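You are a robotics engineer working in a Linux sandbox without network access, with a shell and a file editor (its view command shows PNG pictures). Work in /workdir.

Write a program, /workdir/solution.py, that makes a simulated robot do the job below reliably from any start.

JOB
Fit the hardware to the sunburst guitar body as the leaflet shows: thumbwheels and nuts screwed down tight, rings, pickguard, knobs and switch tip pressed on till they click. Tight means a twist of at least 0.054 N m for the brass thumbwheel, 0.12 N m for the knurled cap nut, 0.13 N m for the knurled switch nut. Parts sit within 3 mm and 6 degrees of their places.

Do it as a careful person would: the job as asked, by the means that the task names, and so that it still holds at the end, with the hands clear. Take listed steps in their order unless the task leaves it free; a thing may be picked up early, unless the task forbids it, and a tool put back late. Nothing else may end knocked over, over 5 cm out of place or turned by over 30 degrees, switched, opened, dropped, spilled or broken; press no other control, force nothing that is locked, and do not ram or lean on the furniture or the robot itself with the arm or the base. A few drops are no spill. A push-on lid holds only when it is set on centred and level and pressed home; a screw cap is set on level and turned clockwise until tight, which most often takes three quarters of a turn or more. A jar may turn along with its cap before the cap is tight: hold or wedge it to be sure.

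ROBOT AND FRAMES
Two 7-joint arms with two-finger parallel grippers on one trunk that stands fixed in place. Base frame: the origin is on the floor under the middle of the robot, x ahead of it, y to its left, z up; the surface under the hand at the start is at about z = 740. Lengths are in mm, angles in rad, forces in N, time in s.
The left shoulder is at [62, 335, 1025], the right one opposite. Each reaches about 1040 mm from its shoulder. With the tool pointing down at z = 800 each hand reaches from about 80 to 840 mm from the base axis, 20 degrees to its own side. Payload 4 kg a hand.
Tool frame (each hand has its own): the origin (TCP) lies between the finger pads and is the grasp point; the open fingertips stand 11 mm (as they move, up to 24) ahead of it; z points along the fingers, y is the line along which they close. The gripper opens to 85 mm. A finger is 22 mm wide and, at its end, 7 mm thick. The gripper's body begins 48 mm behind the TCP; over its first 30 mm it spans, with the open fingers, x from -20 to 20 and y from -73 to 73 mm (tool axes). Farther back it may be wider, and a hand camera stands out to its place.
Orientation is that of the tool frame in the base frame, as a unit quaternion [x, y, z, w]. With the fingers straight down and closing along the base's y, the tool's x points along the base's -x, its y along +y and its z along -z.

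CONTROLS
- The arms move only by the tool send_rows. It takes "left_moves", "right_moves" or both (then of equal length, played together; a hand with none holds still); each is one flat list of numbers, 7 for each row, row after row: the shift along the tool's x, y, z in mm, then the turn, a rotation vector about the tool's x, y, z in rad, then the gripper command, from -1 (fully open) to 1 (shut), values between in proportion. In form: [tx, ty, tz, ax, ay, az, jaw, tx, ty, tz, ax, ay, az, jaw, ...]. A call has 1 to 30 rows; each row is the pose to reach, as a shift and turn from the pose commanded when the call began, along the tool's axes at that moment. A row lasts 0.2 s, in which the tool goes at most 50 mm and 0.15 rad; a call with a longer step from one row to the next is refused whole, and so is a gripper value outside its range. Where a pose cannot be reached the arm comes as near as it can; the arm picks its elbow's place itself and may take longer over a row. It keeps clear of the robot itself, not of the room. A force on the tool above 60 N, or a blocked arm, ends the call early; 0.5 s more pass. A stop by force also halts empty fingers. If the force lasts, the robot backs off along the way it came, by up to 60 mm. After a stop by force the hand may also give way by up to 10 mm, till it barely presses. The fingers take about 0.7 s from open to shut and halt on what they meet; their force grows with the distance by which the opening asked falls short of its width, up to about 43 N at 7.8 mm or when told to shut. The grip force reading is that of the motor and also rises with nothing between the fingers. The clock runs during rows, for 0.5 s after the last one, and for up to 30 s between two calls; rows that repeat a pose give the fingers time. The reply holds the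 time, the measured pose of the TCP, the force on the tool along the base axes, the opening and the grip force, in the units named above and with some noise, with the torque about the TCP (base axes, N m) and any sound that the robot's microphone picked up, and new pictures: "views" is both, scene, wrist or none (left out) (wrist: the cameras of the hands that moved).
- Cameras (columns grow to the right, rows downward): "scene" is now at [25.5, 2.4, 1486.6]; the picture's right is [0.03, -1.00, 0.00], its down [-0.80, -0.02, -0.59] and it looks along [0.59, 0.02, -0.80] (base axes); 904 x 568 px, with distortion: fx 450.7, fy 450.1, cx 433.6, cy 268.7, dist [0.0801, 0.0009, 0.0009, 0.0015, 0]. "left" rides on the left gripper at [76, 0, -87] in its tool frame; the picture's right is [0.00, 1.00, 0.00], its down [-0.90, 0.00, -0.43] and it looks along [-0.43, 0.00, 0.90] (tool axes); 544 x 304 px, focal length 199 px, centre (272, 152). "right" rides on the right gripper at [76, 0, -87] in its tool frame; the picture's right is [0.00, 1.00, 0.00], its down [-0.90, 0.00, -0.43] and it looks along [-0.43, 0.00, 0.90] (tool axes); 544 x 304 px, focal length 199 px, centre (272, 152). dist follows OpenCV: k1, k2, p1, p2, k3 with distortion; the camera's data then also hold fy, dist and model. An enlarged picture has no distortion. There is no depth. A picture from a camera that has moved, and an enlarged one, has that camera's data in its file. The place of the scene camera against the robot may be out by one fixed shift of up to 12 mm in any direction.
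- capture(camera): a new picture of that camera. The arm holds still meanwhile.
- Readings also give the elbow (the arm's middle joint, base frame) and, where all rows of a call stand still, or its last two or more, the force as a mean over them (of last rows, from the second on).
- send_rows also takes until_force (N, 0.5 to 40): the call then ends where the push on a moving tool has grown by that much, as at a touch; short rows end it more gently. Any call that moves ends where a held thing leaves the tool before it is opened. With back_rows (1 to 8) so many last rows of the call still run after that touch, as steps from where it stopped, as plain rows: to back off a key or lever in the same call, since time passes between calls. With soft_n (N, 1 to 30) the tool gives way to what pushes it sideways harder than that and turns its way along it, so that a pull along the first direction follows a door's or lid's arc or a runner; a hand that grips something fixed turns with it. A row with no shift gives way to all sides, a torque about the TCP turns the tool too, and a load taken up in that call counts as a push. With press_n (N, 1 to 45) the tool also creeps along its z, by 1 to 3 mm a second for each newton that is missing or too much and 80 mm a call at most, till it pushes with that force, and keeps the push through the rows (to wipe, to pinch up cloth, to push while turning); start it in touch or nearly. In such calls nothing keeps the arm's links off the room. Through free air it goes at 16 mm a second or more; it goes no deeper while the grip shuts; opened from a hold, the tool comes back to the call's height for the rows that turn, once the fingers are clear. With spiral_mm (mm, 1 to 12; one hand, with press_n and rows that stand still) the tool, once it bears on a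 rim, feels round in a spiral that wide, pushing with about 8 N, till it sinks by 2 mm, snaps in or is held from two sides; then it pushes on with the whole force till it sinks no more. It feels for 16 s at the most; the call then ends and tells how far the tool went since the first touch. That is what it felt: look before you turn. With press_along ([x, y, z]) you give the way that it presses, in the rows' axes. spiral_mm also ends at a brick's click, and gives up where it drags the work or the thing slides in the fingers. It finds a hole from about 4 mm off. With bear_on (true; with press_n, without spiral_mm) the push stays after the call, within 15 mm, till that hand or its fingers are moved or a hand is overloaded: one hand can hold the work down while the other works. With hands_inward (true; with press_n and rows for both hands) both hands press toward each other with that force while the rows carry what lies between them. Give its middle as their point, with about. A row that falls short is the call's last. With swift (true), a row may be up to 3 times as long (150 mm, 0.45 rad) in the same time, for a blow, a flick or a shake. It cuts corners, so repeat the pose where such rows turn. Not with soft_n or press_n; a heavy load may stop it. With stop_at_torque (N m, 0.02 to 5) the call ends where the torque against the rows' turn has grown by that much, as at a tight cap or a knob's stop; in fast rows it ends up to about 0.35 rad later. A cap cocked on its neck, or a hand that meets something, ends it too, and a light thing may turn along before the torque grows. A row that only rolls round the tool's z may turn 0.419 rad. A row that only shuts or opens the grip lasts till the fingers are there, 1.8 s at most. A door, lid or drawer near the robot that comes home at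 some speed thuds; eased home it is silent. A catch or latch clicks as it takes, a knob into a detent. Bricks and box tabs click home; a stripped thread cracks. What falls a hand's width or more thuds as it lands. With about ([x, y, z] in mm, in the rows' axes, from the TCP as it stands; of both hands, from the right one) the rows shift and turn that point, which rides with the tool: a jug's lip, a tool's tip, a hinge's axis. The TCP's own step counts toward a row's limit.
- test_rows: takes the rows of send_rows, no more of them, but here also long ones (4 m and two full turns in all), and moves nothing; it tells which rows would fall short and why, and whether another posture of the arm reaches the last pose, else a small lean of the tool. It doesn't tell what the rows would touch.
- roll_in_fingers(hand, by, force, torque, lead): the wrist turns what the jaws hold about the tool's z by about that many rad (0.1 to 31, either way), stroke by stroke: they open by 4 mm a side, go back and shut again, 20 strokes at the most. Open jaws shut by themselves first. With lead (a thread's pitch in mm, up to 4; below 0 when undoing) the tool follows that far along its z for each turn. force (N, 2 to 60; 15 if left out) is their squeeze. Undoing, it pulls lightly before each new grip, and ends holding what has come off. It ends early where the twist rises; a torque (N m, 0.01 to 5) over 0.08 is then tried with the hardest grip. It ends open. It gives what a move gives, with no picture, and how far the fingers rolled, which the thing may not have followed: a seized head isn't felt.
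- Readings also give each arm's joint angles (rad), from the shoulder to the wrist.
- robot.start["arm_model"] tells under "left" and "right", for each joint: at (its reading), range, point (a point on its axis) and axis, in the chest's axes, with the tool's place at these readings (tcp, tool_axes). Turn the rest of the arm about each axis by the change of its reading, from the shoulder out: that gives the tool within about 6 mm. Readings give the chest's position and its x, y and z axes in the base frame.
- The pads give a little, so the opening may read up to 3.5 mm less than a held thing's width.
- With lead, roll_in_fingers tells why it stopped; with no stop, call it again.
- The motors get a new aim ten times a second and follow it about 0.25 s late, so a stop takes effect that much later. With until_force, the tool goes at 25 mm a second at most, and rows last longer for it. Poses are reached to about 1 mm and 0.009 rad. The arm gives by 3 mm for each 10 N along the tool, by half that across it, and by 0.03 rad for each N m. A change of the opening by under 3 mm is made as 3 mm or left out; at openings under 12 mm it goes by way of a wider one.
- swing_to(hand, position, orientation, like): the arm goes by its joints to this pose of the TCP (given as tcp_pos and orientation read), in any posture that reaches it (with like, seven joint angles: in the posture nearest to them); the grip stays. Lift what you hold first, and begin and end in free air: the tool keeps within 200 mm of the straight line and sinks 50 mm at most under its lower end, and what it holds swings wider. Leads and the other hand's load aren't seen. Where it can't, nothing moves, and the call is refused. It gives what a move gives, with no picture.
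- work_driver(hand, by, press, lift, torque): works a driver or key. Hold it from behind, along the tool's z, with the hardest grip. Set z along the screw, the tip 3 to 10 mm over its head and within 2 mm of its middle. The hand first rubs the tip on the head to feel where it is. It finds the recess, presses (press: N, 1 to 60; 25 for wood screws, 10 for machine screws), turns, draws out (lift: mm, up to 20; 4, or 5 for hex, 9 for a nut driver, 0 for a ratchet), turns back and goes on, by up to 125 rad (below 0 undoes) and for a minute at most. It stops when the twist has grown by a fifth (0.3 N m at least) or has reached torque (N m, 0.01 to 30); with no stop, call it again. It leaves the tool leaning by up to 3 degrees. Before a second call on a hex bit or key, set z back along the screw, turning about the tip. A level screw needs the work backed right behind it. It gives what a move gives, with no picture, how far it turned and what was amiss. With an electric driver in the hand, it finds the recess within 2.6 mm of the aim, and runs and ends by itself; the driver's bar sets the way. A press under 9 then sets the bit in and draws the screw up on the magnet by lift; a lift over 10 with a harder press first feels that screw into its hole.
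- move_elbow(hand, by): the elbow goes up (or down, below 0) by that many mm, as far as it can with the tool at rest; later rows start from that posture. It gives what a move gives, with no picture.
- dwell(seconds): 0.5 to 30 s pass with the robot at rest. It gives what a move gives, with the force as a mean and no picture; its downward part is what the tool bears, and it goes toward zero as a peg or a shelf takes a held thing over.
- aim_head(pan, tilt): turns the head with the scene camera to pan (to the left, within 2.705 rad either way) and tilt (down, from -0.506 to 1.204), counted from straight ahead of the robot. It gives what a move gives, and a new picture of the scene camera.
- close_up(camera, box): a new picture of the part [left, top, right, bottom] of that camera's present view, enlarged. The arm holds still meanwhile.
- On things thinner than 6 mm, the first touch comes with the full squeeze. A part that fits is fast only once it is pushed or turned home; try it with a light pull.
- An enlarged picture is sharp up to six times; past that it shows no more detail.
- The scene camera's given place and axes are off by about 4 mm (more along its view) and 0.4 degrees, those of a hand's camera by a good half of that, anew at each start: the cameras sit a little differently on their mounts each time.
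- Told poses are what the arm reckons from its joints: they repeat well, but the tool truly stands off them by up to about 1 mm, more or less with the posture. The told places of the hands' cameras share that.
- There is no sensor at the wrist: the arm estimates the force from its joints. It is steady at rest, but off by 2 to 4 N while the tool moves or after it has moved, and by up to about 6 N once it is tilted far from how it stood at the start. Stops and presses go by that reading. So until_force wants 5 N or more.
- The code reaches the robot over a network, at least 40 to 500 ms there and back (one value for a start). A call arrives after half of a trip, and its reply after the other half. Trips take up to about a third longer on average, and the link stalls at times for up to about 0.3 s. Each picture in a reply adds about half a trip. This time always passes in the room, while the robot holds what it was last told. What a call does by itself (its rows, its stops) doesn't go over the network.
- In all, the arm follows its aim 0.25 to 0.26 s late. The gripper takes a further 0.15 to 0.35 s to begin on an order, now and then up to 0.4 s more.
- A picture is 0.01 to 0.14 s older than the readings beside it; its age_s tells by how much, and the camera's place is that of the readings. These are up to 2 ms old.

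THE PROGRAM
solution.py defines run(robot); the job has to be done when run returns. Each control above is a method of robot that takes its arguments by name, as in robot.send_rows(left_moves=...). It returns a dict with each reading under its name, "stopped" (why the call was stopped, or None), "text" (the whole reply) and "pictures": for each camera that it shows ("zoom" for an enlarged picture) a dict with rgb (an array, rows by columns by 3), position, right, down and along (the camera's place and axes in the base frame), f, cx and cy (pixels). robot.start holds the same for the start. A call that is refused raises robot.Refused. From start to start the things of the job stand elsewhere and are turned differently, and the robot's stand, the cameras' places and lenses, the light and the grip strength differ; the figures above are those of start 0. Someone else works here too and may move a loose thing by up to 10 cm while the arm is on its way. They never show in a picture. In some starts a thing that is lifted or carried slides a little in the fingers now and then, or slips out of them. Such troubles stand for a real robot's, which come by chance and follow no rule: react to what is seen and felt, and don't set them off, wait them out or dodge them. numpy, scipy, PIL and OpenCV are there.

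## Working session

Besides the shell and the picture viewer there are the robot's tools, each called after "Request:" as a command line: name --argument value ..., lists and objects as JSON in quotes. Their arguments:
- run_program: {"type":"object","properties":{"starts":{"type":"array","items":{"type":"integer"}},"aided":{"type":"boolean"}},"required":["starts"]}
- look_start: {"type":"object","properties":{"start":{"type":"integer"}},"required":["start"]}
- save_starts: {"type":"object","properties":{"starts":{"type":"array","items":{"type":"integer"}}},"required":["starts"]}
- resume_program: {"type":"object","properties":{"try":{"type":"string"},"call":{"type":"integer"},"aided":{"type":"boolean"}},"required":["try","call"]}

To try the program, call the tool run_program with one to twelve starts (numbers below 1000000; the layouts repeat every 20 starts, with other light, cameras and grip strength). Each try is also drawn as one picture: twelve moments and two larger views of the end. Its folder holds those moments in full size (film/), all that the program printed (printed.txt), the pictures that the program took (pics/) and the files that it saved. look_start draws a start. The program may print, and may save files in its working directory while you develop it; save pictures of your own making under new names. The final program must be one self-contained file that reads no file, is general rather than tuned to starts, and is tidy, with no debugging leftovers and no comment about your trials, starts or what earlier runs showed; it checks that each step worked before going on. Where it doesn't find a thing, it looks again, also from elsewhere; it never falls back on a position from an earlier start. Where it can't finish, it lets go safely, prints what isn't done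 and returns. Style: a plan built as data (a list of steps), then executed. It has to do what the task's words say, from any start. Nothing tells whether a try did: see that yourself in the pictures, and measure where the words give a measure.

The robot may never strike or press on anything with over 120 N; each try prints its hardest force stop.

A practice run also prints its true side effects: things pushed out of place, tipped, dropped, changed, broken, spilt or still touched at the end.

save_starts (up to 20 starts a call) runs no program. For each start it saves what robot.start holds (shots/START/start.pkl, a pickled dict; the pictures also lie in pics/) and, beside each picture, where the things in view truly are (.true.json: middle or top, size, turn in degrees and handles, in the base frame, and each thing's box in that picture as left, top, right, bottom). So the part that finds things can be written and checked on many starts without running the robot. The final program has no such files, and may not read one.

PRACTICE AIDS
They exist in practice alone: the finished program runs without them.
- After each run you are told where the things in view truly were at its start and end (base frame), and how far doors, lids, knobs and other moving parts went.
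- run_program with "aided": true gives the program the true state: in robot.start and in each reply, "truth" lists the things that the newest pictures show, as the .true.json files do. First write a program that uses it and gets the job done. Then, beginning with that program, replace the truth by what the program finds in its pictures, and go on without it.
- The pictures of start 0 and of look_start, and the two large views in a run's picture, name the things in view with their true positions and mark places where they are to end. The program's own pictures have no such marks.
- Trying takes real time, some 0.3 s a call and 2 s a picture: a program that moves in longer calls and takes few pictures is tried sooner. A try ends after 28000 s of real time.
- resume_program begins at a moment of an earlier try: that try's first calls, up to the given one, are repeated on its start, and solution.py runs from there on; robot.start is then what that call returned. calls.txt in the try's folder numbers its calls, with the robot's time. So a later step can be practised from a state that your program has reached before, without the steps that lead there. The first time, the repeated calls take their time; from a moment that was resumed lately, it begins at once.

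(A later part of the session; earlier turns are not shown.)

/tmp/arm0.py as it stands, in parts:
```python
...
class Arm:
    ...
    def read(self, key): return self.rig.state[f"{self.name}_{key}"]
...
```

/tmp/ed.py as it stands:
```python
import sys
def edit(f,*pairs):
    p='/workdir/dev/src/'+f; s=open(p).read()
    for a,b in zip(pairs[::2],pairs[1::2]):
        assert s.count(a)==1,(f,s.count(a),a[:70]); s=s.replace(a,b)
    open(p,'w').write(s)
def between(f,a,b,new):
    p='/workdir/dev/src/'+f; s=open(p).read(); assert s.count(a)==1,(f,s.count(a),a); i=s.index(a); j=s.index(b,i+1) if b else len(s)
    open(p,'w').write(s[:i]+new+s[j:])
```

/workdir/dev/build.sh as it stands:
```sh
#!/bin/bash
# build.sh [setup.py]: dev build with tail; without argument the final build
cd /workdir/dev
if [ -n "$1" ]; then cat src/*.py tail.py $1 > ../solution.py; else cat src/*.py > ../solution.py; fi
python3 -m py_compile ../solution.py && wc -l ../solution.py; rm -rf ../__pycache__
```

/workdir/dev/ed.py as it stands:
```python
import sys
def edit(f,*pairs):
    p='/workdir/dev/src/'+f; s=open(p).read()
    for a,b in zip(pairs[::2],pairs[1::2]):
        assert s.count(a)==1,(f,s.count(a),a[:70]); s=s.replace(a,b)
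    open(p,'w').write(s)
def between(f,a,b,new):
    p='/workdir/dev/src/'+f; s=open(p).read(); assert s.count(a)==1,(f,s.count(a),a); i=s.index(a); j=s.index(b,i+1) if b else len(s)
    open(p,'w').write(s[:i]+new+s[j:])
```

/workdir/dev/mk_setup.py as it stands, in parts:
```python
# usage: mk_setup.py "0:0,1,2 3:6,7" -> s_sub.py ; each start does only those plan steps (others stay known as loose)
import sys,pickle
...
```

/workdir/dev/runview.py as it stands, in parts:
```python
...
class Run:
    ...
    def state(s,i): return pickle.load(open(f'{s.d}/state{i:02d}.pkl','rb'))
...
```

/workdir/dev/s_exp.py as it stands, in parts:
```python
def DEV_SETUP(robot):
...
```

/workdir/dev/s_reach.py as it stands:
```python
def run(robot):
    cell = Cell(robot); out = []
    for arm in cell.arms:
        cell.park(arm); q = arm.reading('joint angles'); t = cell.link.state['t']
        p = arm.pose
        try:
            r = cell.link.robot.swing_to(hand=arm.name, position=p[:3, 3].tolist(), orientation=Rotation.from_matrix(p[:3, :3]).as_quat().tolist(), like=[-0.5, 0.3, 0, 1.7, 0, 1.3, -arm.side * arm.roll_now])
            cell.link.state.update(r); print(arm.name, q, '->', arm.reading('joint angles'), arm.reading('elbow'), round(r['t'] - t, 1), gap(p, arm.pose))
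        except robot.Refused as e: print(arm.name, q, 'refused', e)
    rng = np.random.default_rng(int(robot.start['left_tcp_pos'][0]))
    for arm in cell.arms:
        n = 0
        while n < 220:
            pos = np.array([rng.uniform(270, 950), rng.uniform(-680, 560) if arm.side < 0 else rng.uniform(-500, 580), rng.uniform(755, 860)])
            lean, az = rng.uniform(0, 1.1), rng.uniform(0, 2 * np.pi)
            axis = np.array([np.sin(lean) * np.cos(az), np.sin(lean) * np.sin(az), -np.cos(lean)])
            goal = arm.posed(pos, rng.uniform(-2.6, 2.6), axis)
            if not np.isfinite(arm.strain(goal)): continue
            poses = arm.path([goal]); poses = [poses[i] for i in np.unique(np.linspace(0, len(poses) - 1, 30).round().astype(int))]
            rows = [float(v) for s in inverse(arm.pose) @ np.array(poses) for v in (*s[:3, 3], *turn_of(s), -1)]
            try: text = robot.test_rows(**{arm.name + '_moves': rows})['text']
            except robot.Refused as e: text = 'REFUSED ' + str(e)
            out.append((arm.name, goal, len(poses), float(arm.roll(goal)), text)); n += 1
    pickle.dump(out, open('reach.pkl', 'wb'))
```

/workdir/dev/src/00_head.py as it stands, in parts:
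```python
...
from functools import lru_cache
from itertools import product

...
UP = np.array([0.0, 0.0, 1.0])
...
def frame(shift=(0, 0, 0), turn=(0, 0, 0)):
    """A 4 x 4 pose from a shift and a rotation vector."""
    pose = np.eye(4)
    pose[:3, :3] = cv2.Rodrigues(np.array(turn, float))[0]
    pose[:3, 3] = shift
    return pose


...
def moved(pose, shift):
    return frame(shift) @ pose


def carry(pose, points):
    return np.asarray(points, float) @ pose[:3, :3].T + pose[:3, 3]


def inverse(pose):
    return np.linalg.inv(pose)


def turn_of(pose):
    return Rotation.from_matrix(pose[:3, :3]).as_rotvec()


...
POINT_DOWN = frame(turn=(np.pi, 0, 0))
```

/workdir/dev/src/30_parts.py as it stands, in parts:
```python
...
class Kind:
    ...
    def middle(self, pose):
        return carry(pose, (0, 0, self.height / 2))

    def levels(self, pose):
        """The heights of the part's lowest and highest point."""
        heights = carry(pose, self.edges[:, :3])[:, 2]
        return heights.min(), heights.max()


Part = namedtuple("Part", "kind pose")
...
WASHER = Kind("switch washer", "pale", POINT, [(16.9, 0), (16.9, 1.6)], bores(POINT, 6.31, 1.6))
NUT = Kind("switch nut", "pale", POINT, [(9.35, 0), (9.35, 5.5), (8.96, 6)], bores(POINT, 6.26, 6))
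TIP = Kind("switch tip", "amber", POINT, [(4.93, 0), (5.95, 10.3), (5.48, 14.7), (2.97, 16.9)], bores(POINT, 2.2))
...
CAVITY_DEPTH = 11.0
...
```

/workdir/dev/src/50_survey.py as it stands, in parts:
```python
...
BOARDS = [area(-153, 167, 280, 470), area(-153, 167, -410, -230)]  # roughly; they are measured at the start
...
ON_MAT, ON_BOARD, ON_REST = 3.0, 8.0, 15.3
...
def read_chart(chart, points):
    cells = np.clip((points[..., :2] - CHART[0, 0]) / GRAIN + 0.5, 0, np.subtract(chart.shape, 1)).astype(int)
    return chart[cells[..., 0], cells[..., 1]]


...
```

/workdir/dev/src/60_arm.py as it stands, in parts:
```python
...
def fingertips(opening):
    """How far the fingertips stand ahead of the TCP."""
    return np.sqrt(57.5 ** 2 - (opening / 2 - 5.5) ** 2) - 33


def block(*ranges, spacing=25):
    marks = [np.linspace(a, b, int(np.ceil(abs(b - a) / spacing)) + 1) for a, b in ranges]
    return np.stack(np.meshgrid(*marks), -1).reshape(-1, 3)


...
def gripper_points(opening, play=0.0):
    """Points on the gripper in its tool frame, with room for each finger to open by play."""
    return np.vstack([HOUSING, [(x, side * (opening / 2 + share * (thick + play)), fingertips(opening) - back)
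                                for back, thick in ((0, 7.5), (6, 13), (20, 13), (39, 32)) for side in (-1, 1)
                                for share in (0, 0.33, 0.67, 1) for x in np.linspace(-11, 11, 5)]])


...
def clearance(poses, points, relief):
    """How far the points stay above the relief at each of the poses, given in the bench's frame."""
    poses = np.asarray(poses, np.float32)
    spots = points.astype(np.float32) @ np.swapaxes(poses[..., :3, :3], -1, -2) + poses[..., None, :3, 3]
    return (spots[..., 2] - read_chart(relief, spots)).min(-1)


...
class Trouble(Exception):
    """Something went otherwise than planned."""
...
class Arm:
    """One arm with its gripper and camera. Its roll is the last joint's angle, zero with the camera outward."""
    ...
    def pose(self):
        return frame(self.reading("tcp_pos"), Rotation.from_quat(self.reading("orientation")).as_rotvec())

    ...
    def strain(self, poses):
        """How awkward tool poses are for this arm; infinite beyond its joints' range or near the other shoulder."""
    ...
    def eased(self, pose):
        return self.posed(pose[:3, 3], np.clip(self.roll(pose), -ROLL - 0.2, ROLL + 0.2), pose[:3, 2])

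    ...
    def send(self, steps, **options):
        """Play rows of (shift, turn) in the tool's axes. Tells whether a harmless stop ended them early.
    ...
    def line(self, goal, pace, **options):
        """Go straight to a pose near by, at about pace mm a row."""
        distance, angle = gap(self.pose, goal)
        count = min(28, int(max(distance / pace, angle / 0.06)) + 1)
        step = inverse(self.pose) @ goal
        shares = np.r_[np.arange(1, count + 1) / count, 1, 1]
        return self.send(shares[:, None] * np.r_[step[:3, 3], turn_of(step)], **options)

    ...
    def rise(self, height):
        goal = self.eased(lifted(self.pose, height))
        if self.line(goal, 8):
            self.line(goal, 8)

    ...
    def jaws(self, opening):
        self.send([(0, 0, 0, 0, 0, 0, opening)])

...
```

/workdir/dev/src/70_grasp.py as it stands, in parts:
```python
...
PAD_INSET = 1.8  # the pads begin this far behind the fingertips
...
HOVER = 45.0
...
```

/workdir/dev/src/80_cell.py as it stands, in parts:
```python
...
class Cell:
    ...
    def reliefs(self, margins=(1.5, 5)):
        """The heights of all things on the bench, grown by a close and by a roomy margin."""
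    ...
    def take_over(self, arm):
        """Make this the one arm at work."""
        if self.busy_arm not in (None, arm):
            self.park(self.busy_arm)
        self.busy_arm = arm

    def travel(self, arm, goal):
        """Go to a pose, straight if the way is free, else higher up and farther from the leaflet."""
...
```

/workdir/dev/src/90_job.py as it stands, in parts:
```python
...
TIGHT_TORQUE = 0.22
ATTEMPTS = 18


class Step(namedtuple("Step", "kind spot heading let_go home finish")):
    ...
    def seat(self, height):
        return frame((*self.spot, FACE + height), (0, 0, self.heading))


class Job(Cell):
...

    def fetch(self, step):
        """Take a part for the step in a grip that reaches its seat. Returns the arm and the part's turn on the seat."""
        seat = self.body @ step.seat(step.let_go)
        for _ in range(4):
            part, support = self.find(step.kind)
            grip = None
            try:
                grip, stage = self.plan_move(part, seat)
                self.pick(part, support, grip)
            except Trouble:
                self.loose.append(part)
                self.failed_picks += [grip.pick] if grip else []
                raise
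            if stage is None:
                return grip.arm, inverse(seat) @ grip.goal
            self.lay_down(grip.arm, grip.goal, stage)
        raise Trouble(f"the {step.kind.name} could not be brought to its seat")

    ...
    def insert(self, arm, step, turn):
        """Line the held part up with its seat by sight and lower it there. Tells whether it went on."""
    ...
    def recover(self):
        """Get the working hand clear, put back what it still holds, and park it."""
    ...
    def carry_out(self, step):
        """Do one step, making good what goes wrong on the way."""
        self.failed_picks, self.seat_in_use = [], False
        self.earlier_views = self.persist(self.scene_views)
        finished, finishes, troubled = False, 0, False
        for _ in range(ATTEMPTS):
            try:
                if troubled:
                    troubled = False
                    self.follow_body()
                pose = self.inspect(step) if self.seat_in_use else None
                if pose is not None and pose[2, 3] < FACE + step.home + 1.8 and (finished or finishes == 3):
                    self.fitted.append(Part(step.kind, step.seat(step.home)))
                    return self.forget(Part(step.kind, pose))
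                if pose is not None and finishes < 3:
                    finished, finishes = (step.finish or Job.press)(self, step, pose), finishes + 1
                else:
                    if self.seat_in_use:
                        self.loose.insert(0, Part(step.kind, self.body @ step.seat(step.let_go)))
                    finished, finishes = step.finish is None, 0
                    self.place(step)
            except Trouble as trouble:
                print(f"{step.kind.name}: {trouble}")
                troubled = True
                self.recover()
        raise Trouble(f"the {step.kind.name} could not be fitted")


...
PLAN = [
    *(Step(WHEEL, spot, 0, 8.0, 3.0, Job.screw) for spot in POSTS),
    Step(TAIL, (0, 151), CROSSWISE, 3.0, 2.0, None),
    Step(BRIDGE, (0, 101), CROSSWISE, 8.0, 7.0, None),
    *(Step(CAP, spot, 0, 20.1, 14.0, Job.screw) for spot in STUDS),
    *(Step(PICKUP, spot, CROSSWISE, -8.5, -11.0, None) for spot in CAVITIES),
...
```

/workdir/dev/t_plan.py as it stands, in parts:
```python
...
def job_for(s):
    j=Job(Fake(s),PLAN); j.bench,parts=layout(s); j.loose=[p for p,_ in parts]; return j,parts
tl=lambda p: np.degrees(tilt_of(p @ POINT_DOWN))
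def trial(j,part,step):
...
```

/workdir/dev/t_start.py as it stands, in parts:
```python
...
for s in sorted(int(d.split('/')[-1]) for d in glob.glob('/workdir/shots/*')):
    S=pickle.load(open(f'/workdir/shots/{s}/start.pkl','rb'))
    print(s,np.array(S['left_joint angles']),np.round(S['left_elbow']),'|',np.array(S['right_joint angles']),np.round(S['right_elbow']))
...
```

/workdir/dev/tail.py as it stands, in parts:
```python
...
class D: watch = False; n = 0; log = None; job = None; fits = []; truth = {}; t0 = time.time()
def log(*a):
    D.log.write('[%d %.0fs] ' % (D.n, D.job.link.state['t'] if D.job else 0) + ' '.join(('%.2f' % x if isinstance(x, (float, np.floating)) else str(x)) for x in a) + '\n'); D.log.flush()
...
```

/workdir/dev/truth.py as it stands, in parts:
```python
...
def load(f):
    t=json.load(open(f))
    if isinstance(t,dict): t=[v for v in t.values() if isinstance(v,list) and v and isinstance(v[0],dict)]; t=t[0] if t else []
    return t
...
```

```bash
cd /workdir/dev; cat exp_head.py | head -40; cat s_exp.py | head -60; tail -25 /workdir/runs/021_start3/printed.txt | cut -c1-170
```

```text
import numpy as np, re
from scipy.spatial.transform import Rotation
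np.set_printoptions(precision=1,suppress=True)
def run(robot):
    S=dict(robot.start); H='right'
    def P(): return np.array(S[H+'_tcp_pos'])
    def R(): return Rotation.from_quat(S[H+'_orientation']).as_matrix()
    def send(rows,jaw=1,tag=None,**k):
        r=robot.send_rows(**{H+'_moves':[float(v) for x in rows for v in (*(list(x)+[0]*6)[:6],jaw)]},**k); S.update(r)
        if tag: print(tag,P(),np.array(S[H+'_ft_force']),S[H+'_gripper_width'],[l[:75].replace('the right tool went since the first touch','went').replace('(right hand)','') for l in r['text'].split('\n') if l.startswith(('heard','stopped')) or 'touch' in l])
        return r
    def to(p,pace,jaw=1,tag=None,**k):
        d=R().T@(np.array(p)-P()); n=min(27,int(np.linalg.norm(d)/pace)+1)
        return send([d*min(1,(i+1)/n) for i in range(n+2)],jaw,tag,**k)
def DEV_SETUP(robot):
    def exp(self, step):
        def truth(arm, name):
            q = robot.capture(camera=arm.name); D.n += 1
            return [(t['centre'], t['tilt']) for t in q.get('truth') or [] if name in t['name'] and 'centre' in t][:1]
        def trial(kind, name, pose, arm, tips, squeeze, touch=False):
            pose = self.body @ pose
            ts = [pose @ spin(a) @ frame((0, 0, tips)) @ ACROSS @ frame((0, 0, -fingertips(kind.width))) for a in ((0, np.pi) if not kind.round else np.arange(12) * np.pi / 6)]
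            tool = min(ts, key=lambda t: abs(arm.roll(t)))
            if gap(arm.pose, tool)[0] > 20:
                self.take_over(arm); arm.jaws(kind.width + 9); self.travel(arm, moved(tool, 40 * UP))
            arm.line(moved(tool, 12 * UP), 8)
            if touch: arm.line(moved(tool, -touch * UP), 1.2, until_force=6)
            else: arm.line(tool, 2.5)
            z0 = (arm.pose - tool)[2, 3]; f0 = arm.reading('ft_force')[2]
            arm.jaws(max(kind.width - squeeze, 0)); w = arm.reading('gripper_width'); f = arm.reading('finger_force'); at = arm.pose; f1 = arm.reading('ft_force')[2]
            arm.line(moved(at, 10 * UP), 2.5); w2 = arm.reading('gripper_width'); t = truth(arm, name)
            arm.line(moved(at, 0.5 * UP), 2.5); arm.jaws(kind.width + 9); arm.line(moved(at, 12 * UP), 4)
            log('TRIAL', name, 'tips', tips, 'sq', squeeze, 'touch', touch, 'dz', z0, 'Fz', f0, f1, 'w', w, w2, 'f', f, t)
            return w2 > kind.width - 2.8 and bool(t) and t[0][0][2] > pose[2, 3] + 6
        def level(part, z): return frame((*part.pose[:2, 3], z), (0, 0, 0 if part.kind.round else np.arctan2(part.pose[1, 0], part.pose[0, 0])))
        L, R = self.arms
        for kind, name, arm, series in ((GUARD, 'guard', L, [(-1, 99), (0.5, 4), (1.2, 4), (1.9, 4), (0.5, 99), (1.2, 99)]), (WASHER, 'washer', R, [(-4, 99), (-1.3, 4), (-0.5, 4), (0.2, 4)])):
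            part = self.find(kind)[0]; log('FOUND', part.pose[:3, 3])
            for tips, sq in series:
                if not trial(kind, name, level(part, 15.5), arm, tips, sq): break
            arm.rise(50)
            if kind is GUARD: self.loose.append(part)
        self.loose.append(part)
        part, sup = self.find(WASHER)
        seat = frame((90, -300, 8))
        spot = next(stages(WASHER, self.arms, self.body, self.reliefs()[0]))
        g = best_grip(WASHER, part.pose, moved(spot, 6 * UP), [R], self.body, self.reliefs())
        g = g._replace(pick=g.pick @ frame((0, 0, 1.5)), grasp=g.grasp @ frame((0, 0, 1.5)))
        self.pick(part, sup, g); self.lay_down(R, g.goal)
        for touch, sq in ((4, 4), (4, 2.5), (4, 99), (2, 4), (1, 4), (8, 4)):
            part = self.find(WASHER)[0]; log('FOUND', part.pose[:3, 3]); self.loose.append(part)
            trial(WASHER, 'washer', level(part, spot[2, 3]), R, 0, sq, touch); R.rise(50)
        raise Trouble('dev limit')
    Job.carry_out = exp
start [([306.0, -159.0, 744.0], 0)]
[[ 0.9  0.5  0. ]
 [ 0.5 -0.9 -0. ]
 [ 0.   0.  -1. ]]
touch [ 306.5 -158.8  768.9] [-1.4 -0.3  0.2] 0.0 ['stopped in row 6 : the force on the tool changed by as much as ']
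drag [ 306.4 -182.9  768.8] [-1.7  2.   6.4] 0.0 []
top 6N [([307.0, -175.0, 744.0], 0)]
touch [ 307.5 -174.   769. ] [-0.6  0.1 -0.6] 0.0 ['stopped in row 7 : the force on the tool changed by as much as ']
drag [ 308.2 -151.3  768.9] [-0.7 -5.9 11.5] 0.0 []
top 10N [([308.0, -157.0, 744.0], 0)]
touch [ 308.6 -157.3  769.1] [-1.1 -1.3  0.8] 16.8 ['stopped in row 7 : the force on the tool changed by as much as ']
drag [ 308.1 -182.   769. ] [-1.3 -0.8  3.9] 16.8 []
top 4N [([308.0, -172.0, 744.0], 0)]
touch [ 280.4 -187.8  767.1] [-0.2 -0.8 -0.4] 18.8 ['stopped in row 7 : the force on the tool changed by as much as ']
drag [ 302.5 -175.2  767.3] [-5.6 -4.7  4.8] 18.8 []
push [([326.0, -157.0, 744.0], 0)]
```

```bash
cd /workdir/dev; python3 - <<'EOF'
from ed import *
s=open('src/70_grasp.py').read()
s+='''

def pushes(part, arms, bench, reliefs):
    """Ways to push a round part between the parted fingers just over a ledge: cost, arm, first tool pose and shift."""
    radius, floor = part.kind.width / 2, read_chart(reliefs[0], part.pose[:3, 3])
    for bearing in np.arange(0, 6.2, np.pi / 16):
        track = frame((*part.pose[:2, 3], floor), (0, 0, bearing))

        def heights(relief, xs, y):
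            return read_chart(relief, carry(track, block(xs, (-y, y), (0, 0), spacing=1.5)))

        length = 1.5 * np.argmax(heights(reliefs[0], (0, 300), 0) != floor) + 6
        beyond = heights(reliefs[0], (length, length + radius), 5)
        if beyond.max() > floor - 2 or heights(reliefs[1], (radius, length + radius), radius).max() > floor:
            continue
        for arm, flip in product(arms, (0, np.pi)):
            tools = np.array([track @ frame((x - radius - 12, 0, fingertips(radius)), (0, 0, flip)) @ POINT_DOWN
                              for x in np.linspace(-4, length, 16)])
            cost = arm.strain(bench @ tools).max() + length / 100 + 3 * (beyond.min() < floor - CAVITY_DEPTH)
            if np.isfinite(cost) and clearance(tools, gripper_points(radius), reliefs[1]).min() > -0.5:
                yield cost, arm, tools[0], (tools[-1] - tools[0])[:3, 3]
'''
open('src/70_grasp.py','w').write(s)
edit('90_job.py','''    def fetch(self, step):''','''    def nudge(self, part):
        """Push a part that is too thin to be pinched off a floor over a ledge, so that it leans there."""
        ways = list(pushes(part, self.arms, self.bench, self.reliefs((0, 1.5))))
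        if not ways:
            raise Trouble(f"no way to take up the {part.kind.name}")
        _, arm, tool, shift = min(ways, key=lambda way: way[0])
        tool = self.bench @ tool
        self.take_over(arm)
        arm.jaws(part.kind.width / 2)
        self.travel(arm, arm.eased(moved(tool, HOVER * UP)))
        arm.line(moved(tool, 12 * UP), 8)
        arm.line(moved(tool, -5 * UP), 1.2, until_force=6)
        arm.line(moved(arm.pose, -1.5 * UP), 1)
        arm.line(moved(arm.pose, self.bench[:3, :3] @ shift), 4)
        self.loose.insert(0, Part(part.kind, moved(part.pose, shift)))
        arm.rise(45)

    def fetch(self, step):''',
'''            grip = None
            try:
                grip, stage''','''            grip, middle = None, part.kind.middle(part.pose)
            try:
                if part.kind is WASHER and middle[2] < read_chart(self.floors, middle) + PAD_INSET:
                    self.nudge(part)
                    continue
                grip, stage''',
'ATTEMPTS = 18','ATTEMPTS = 18\nPATIENCE = 900  # seconds for one step',
'''        finished, finishes, troubled = False, 0, False
        for _ in range(ATTEMPTS):
''','''        finished, finishes, troubled = False, 0, False
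        deadline = self.link.state["t"] + PATIENCE
        for _ in takewhile(lambda _: self.link.state["t"] < deadline, range(ATTEMPTS)):
''')
edit('00_head.py','import product','import product, takewhile')
EOF
cat > mk_drop.py <<'EOF'
# usage: mk_drop.py "0:0,1,2 3:6,7" -> s_drop.py ; each start only places those steps, the first carry of each is dropped
import sys,pickle
tab={}
for item in sys.argv[1].split():
    s,steps=item.split(':')
    st=pickle.load(open(f'/workdir/shots/{s}/start.pkl','rb'))
    tab[tuple(round(v) for v in st['left_tcp_pos'])]=[int(x) for x in steps.split(',') if x]
open('/workdir/dev/s_drop.py','w').write('''def DEV_SETUP(robot):
    global PATIENCE
    PATIENCE = 420
    tab = %r
    first = min(tab.items(), key=lambda kv: np.linalg.norm(np.subtract(kv[0], robot.start['left_tcp_pos'])))[1]
    PLAN[:] = [PLAN[i] for i in first] + [s for i, s in enumerate(PLAN) if i not in first]
    rng = np.random.default_rng(int(abs(robot.start['left_tcp_pos'][0]) * 10) + %s); D.drop = None; D.armed = False; D.count = 0
    go, pick, play = Job.carry_out, Job.pick, Arm.play
    def limited(self, step):
        if D.count >= len(first) or self.link.state['t'] > 1150: raise Trouble('dev limit')
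        D.count += 1; D.armed = True; t = self.link.state['t']
        try: go(self, step); log('RESULT ok', step.kind.name, round(self.link.state['t'] - t))
        except Trouble: log('RESULT FAILED', step.kind.name); self.recover()
    def picked(self, *a):
        pick(self, *a)
        if D.armed: D.drop, D.armed = self.link.state['t'] + rng.uniform(1, 11), False
    def dropping(self, poses, **o):
        t = self.link.state['t']
        if self.load and D.drop is not None and t + 0.2 * len(poses) + 0.5 > D.drop:
            k = int(np.clip((D.drop - t) / 0.2, 0, len(poses) - 3)); w = self.load.width; self.load = D.drop = None
            self.send([(*s[:3, 3], *turn_of(s), 0 if i < k else w + 10) for i, s in enumerate(inverse(self.pose) @ np.array(poses))])
            raise Trouble('DEV drop near %%s' %% carry(inverse(D.job.bench), poses[min(k + 3, len(poses) - 1)][:3, 3]).round())
        return play(self, poses, **o)
    Job.carry_out, Job.pick, Arm.play = limited, picked, dropping
    Job.inspect = lambda self, step: self.body @ step.seat(step.home)
    PLAN[:] = [s._replace(finish=None) if s.finish is Job.screw else s for s in PLAN]
    Job.press = lambda *a: True
    PLAN[:] = [s._replace(finish=None) for s in PLAN]
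''' % (tab, sys.argv[2] if len(sys.argv)>2 else 0))
EOF
cat > /tmp/n.py <<'EOF'
from t_plan import *
j,parts=job_for(0); j.boards=[(np.array(b),ON_BOARD,1) for b in BOARDS]; j.loose=[p for p in j.loose if p.kind in (NUT,TIP)]; j.fitted=[Part(s.kind,s.seat(s.home)) for s in PLAN[:14]]
for at in [(55,-125,45),(100,-160,45),(80,-60,45),(60,-90,45),(0,-130,34),(20,-185,3),(140,-150,3),(125,-60,3),(40,-260,8),(90,-200,3),(90,30,45)]:
    part=Part(WASHER,frame(at)); t=time.time(); w=sorted(pushes(part,j.arms,j.bench,j.reliefs((0,1.5))),key=lambda w:w[0])
    print(at,len(w),w and (round(w[0][0],2),w[0][1].name,(np.array(at)+w[0][3]).round()),'%.1fs'%(time.time()-t))
for c,ax,h in [((20,-125,0),(0,-1,0),11),((170,-150,0),(0,1,0),3),((40,-224,0),(-1,0,0),8),((-169,-150,0),(0,-1,0),3),((173,-280,0),(0,1,0),8)]:
    a=np.arcsin(h/23); p=frame(c,np.array(ax)*a); low=34 if h==11 else 0; p=moved(p,(low-WASHER.levels(p)[0])*UP)
    print(c,trial(j,Part(WASHER,p),PLAN[14]))
EOF
sed -i 's/j.loose=\[p for p,_ in parts\]; return/j.loose=[p for p,_ in parts]; j.boards=[(np.array(b),ON_BOARD,1) for b in BOARDS]; return/' t_plan.py; ./r.sh /tmp/n.py
```

```text
(55, -125, 45) 12 (np.float64(0.39), 'right', array([  17., -133.,   45.])) 0.2s
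(100, -160, 45) 24 (np.float64(0.87), 'right', array([  17., -126.,   45.])) 0.3s
(80, -60, 45) 8 (np.float64(4.15), 'right', array([  36., -166.,   45.])) 0.2s
(60, -90, 45) 24 (np.float64(0.44), 'right', array([ 18., -98.,  45.])) 0.2s
(0, -130, 34) 0 [] 0.1s
(20, -185, 3) 0 [] 0.1s
(140, -150, 3) 0 [] 0.1s
(125, -60, 3) 0 [] 0.1s
(40, -260, 8) 35 (np.float64(0.4), 'right', array([  40., -219.,    8.])) 0.3s
(90, -200, 3) 0 [] 0.1s
(90, 30, 45) 9 (np.float64(3.34), 'right', array([126.,  30.,  45.])) 0.2s
(20, -125, 0) (['r c1.24 w34 p2 pitch18 tilt11 z-0.3'], np.float64(1.2357942932942465))
(170, -150, 0) (['FAIL'], 9)
(40, -224, 0) (['r c1.22 w34 p4 pitch25 tilt5 z0.8'], np.float64(1.2166797935437796))
(-169, -150, 0) (['l c1.87 w34 p4 pitch12 tilt5 z0.4'], np.float64(1.870716957241421))
(173, -280, 0) (['r c0.86 w34 p4 pitch18 tilt2 z-0.3'], np.float64(0.8587474587653328))
```

```bash
cd /workdir/dev; python3 mk_drop.py "14:6,7,14,8 4:0,14,2,11 7:3,14,4,10 12:6,14,8,15 16:3,14,12,16 6:2,14,5,10 18:1,14,7,13,16 11:3,14,4,9 2:0,14,6,11,15 15:6,14,8,10,16 17:2,14,3,5,12 8:4,7,10,11,16" && ./build.sh s_drop.py
```

```text
1736 ../solution.py
```

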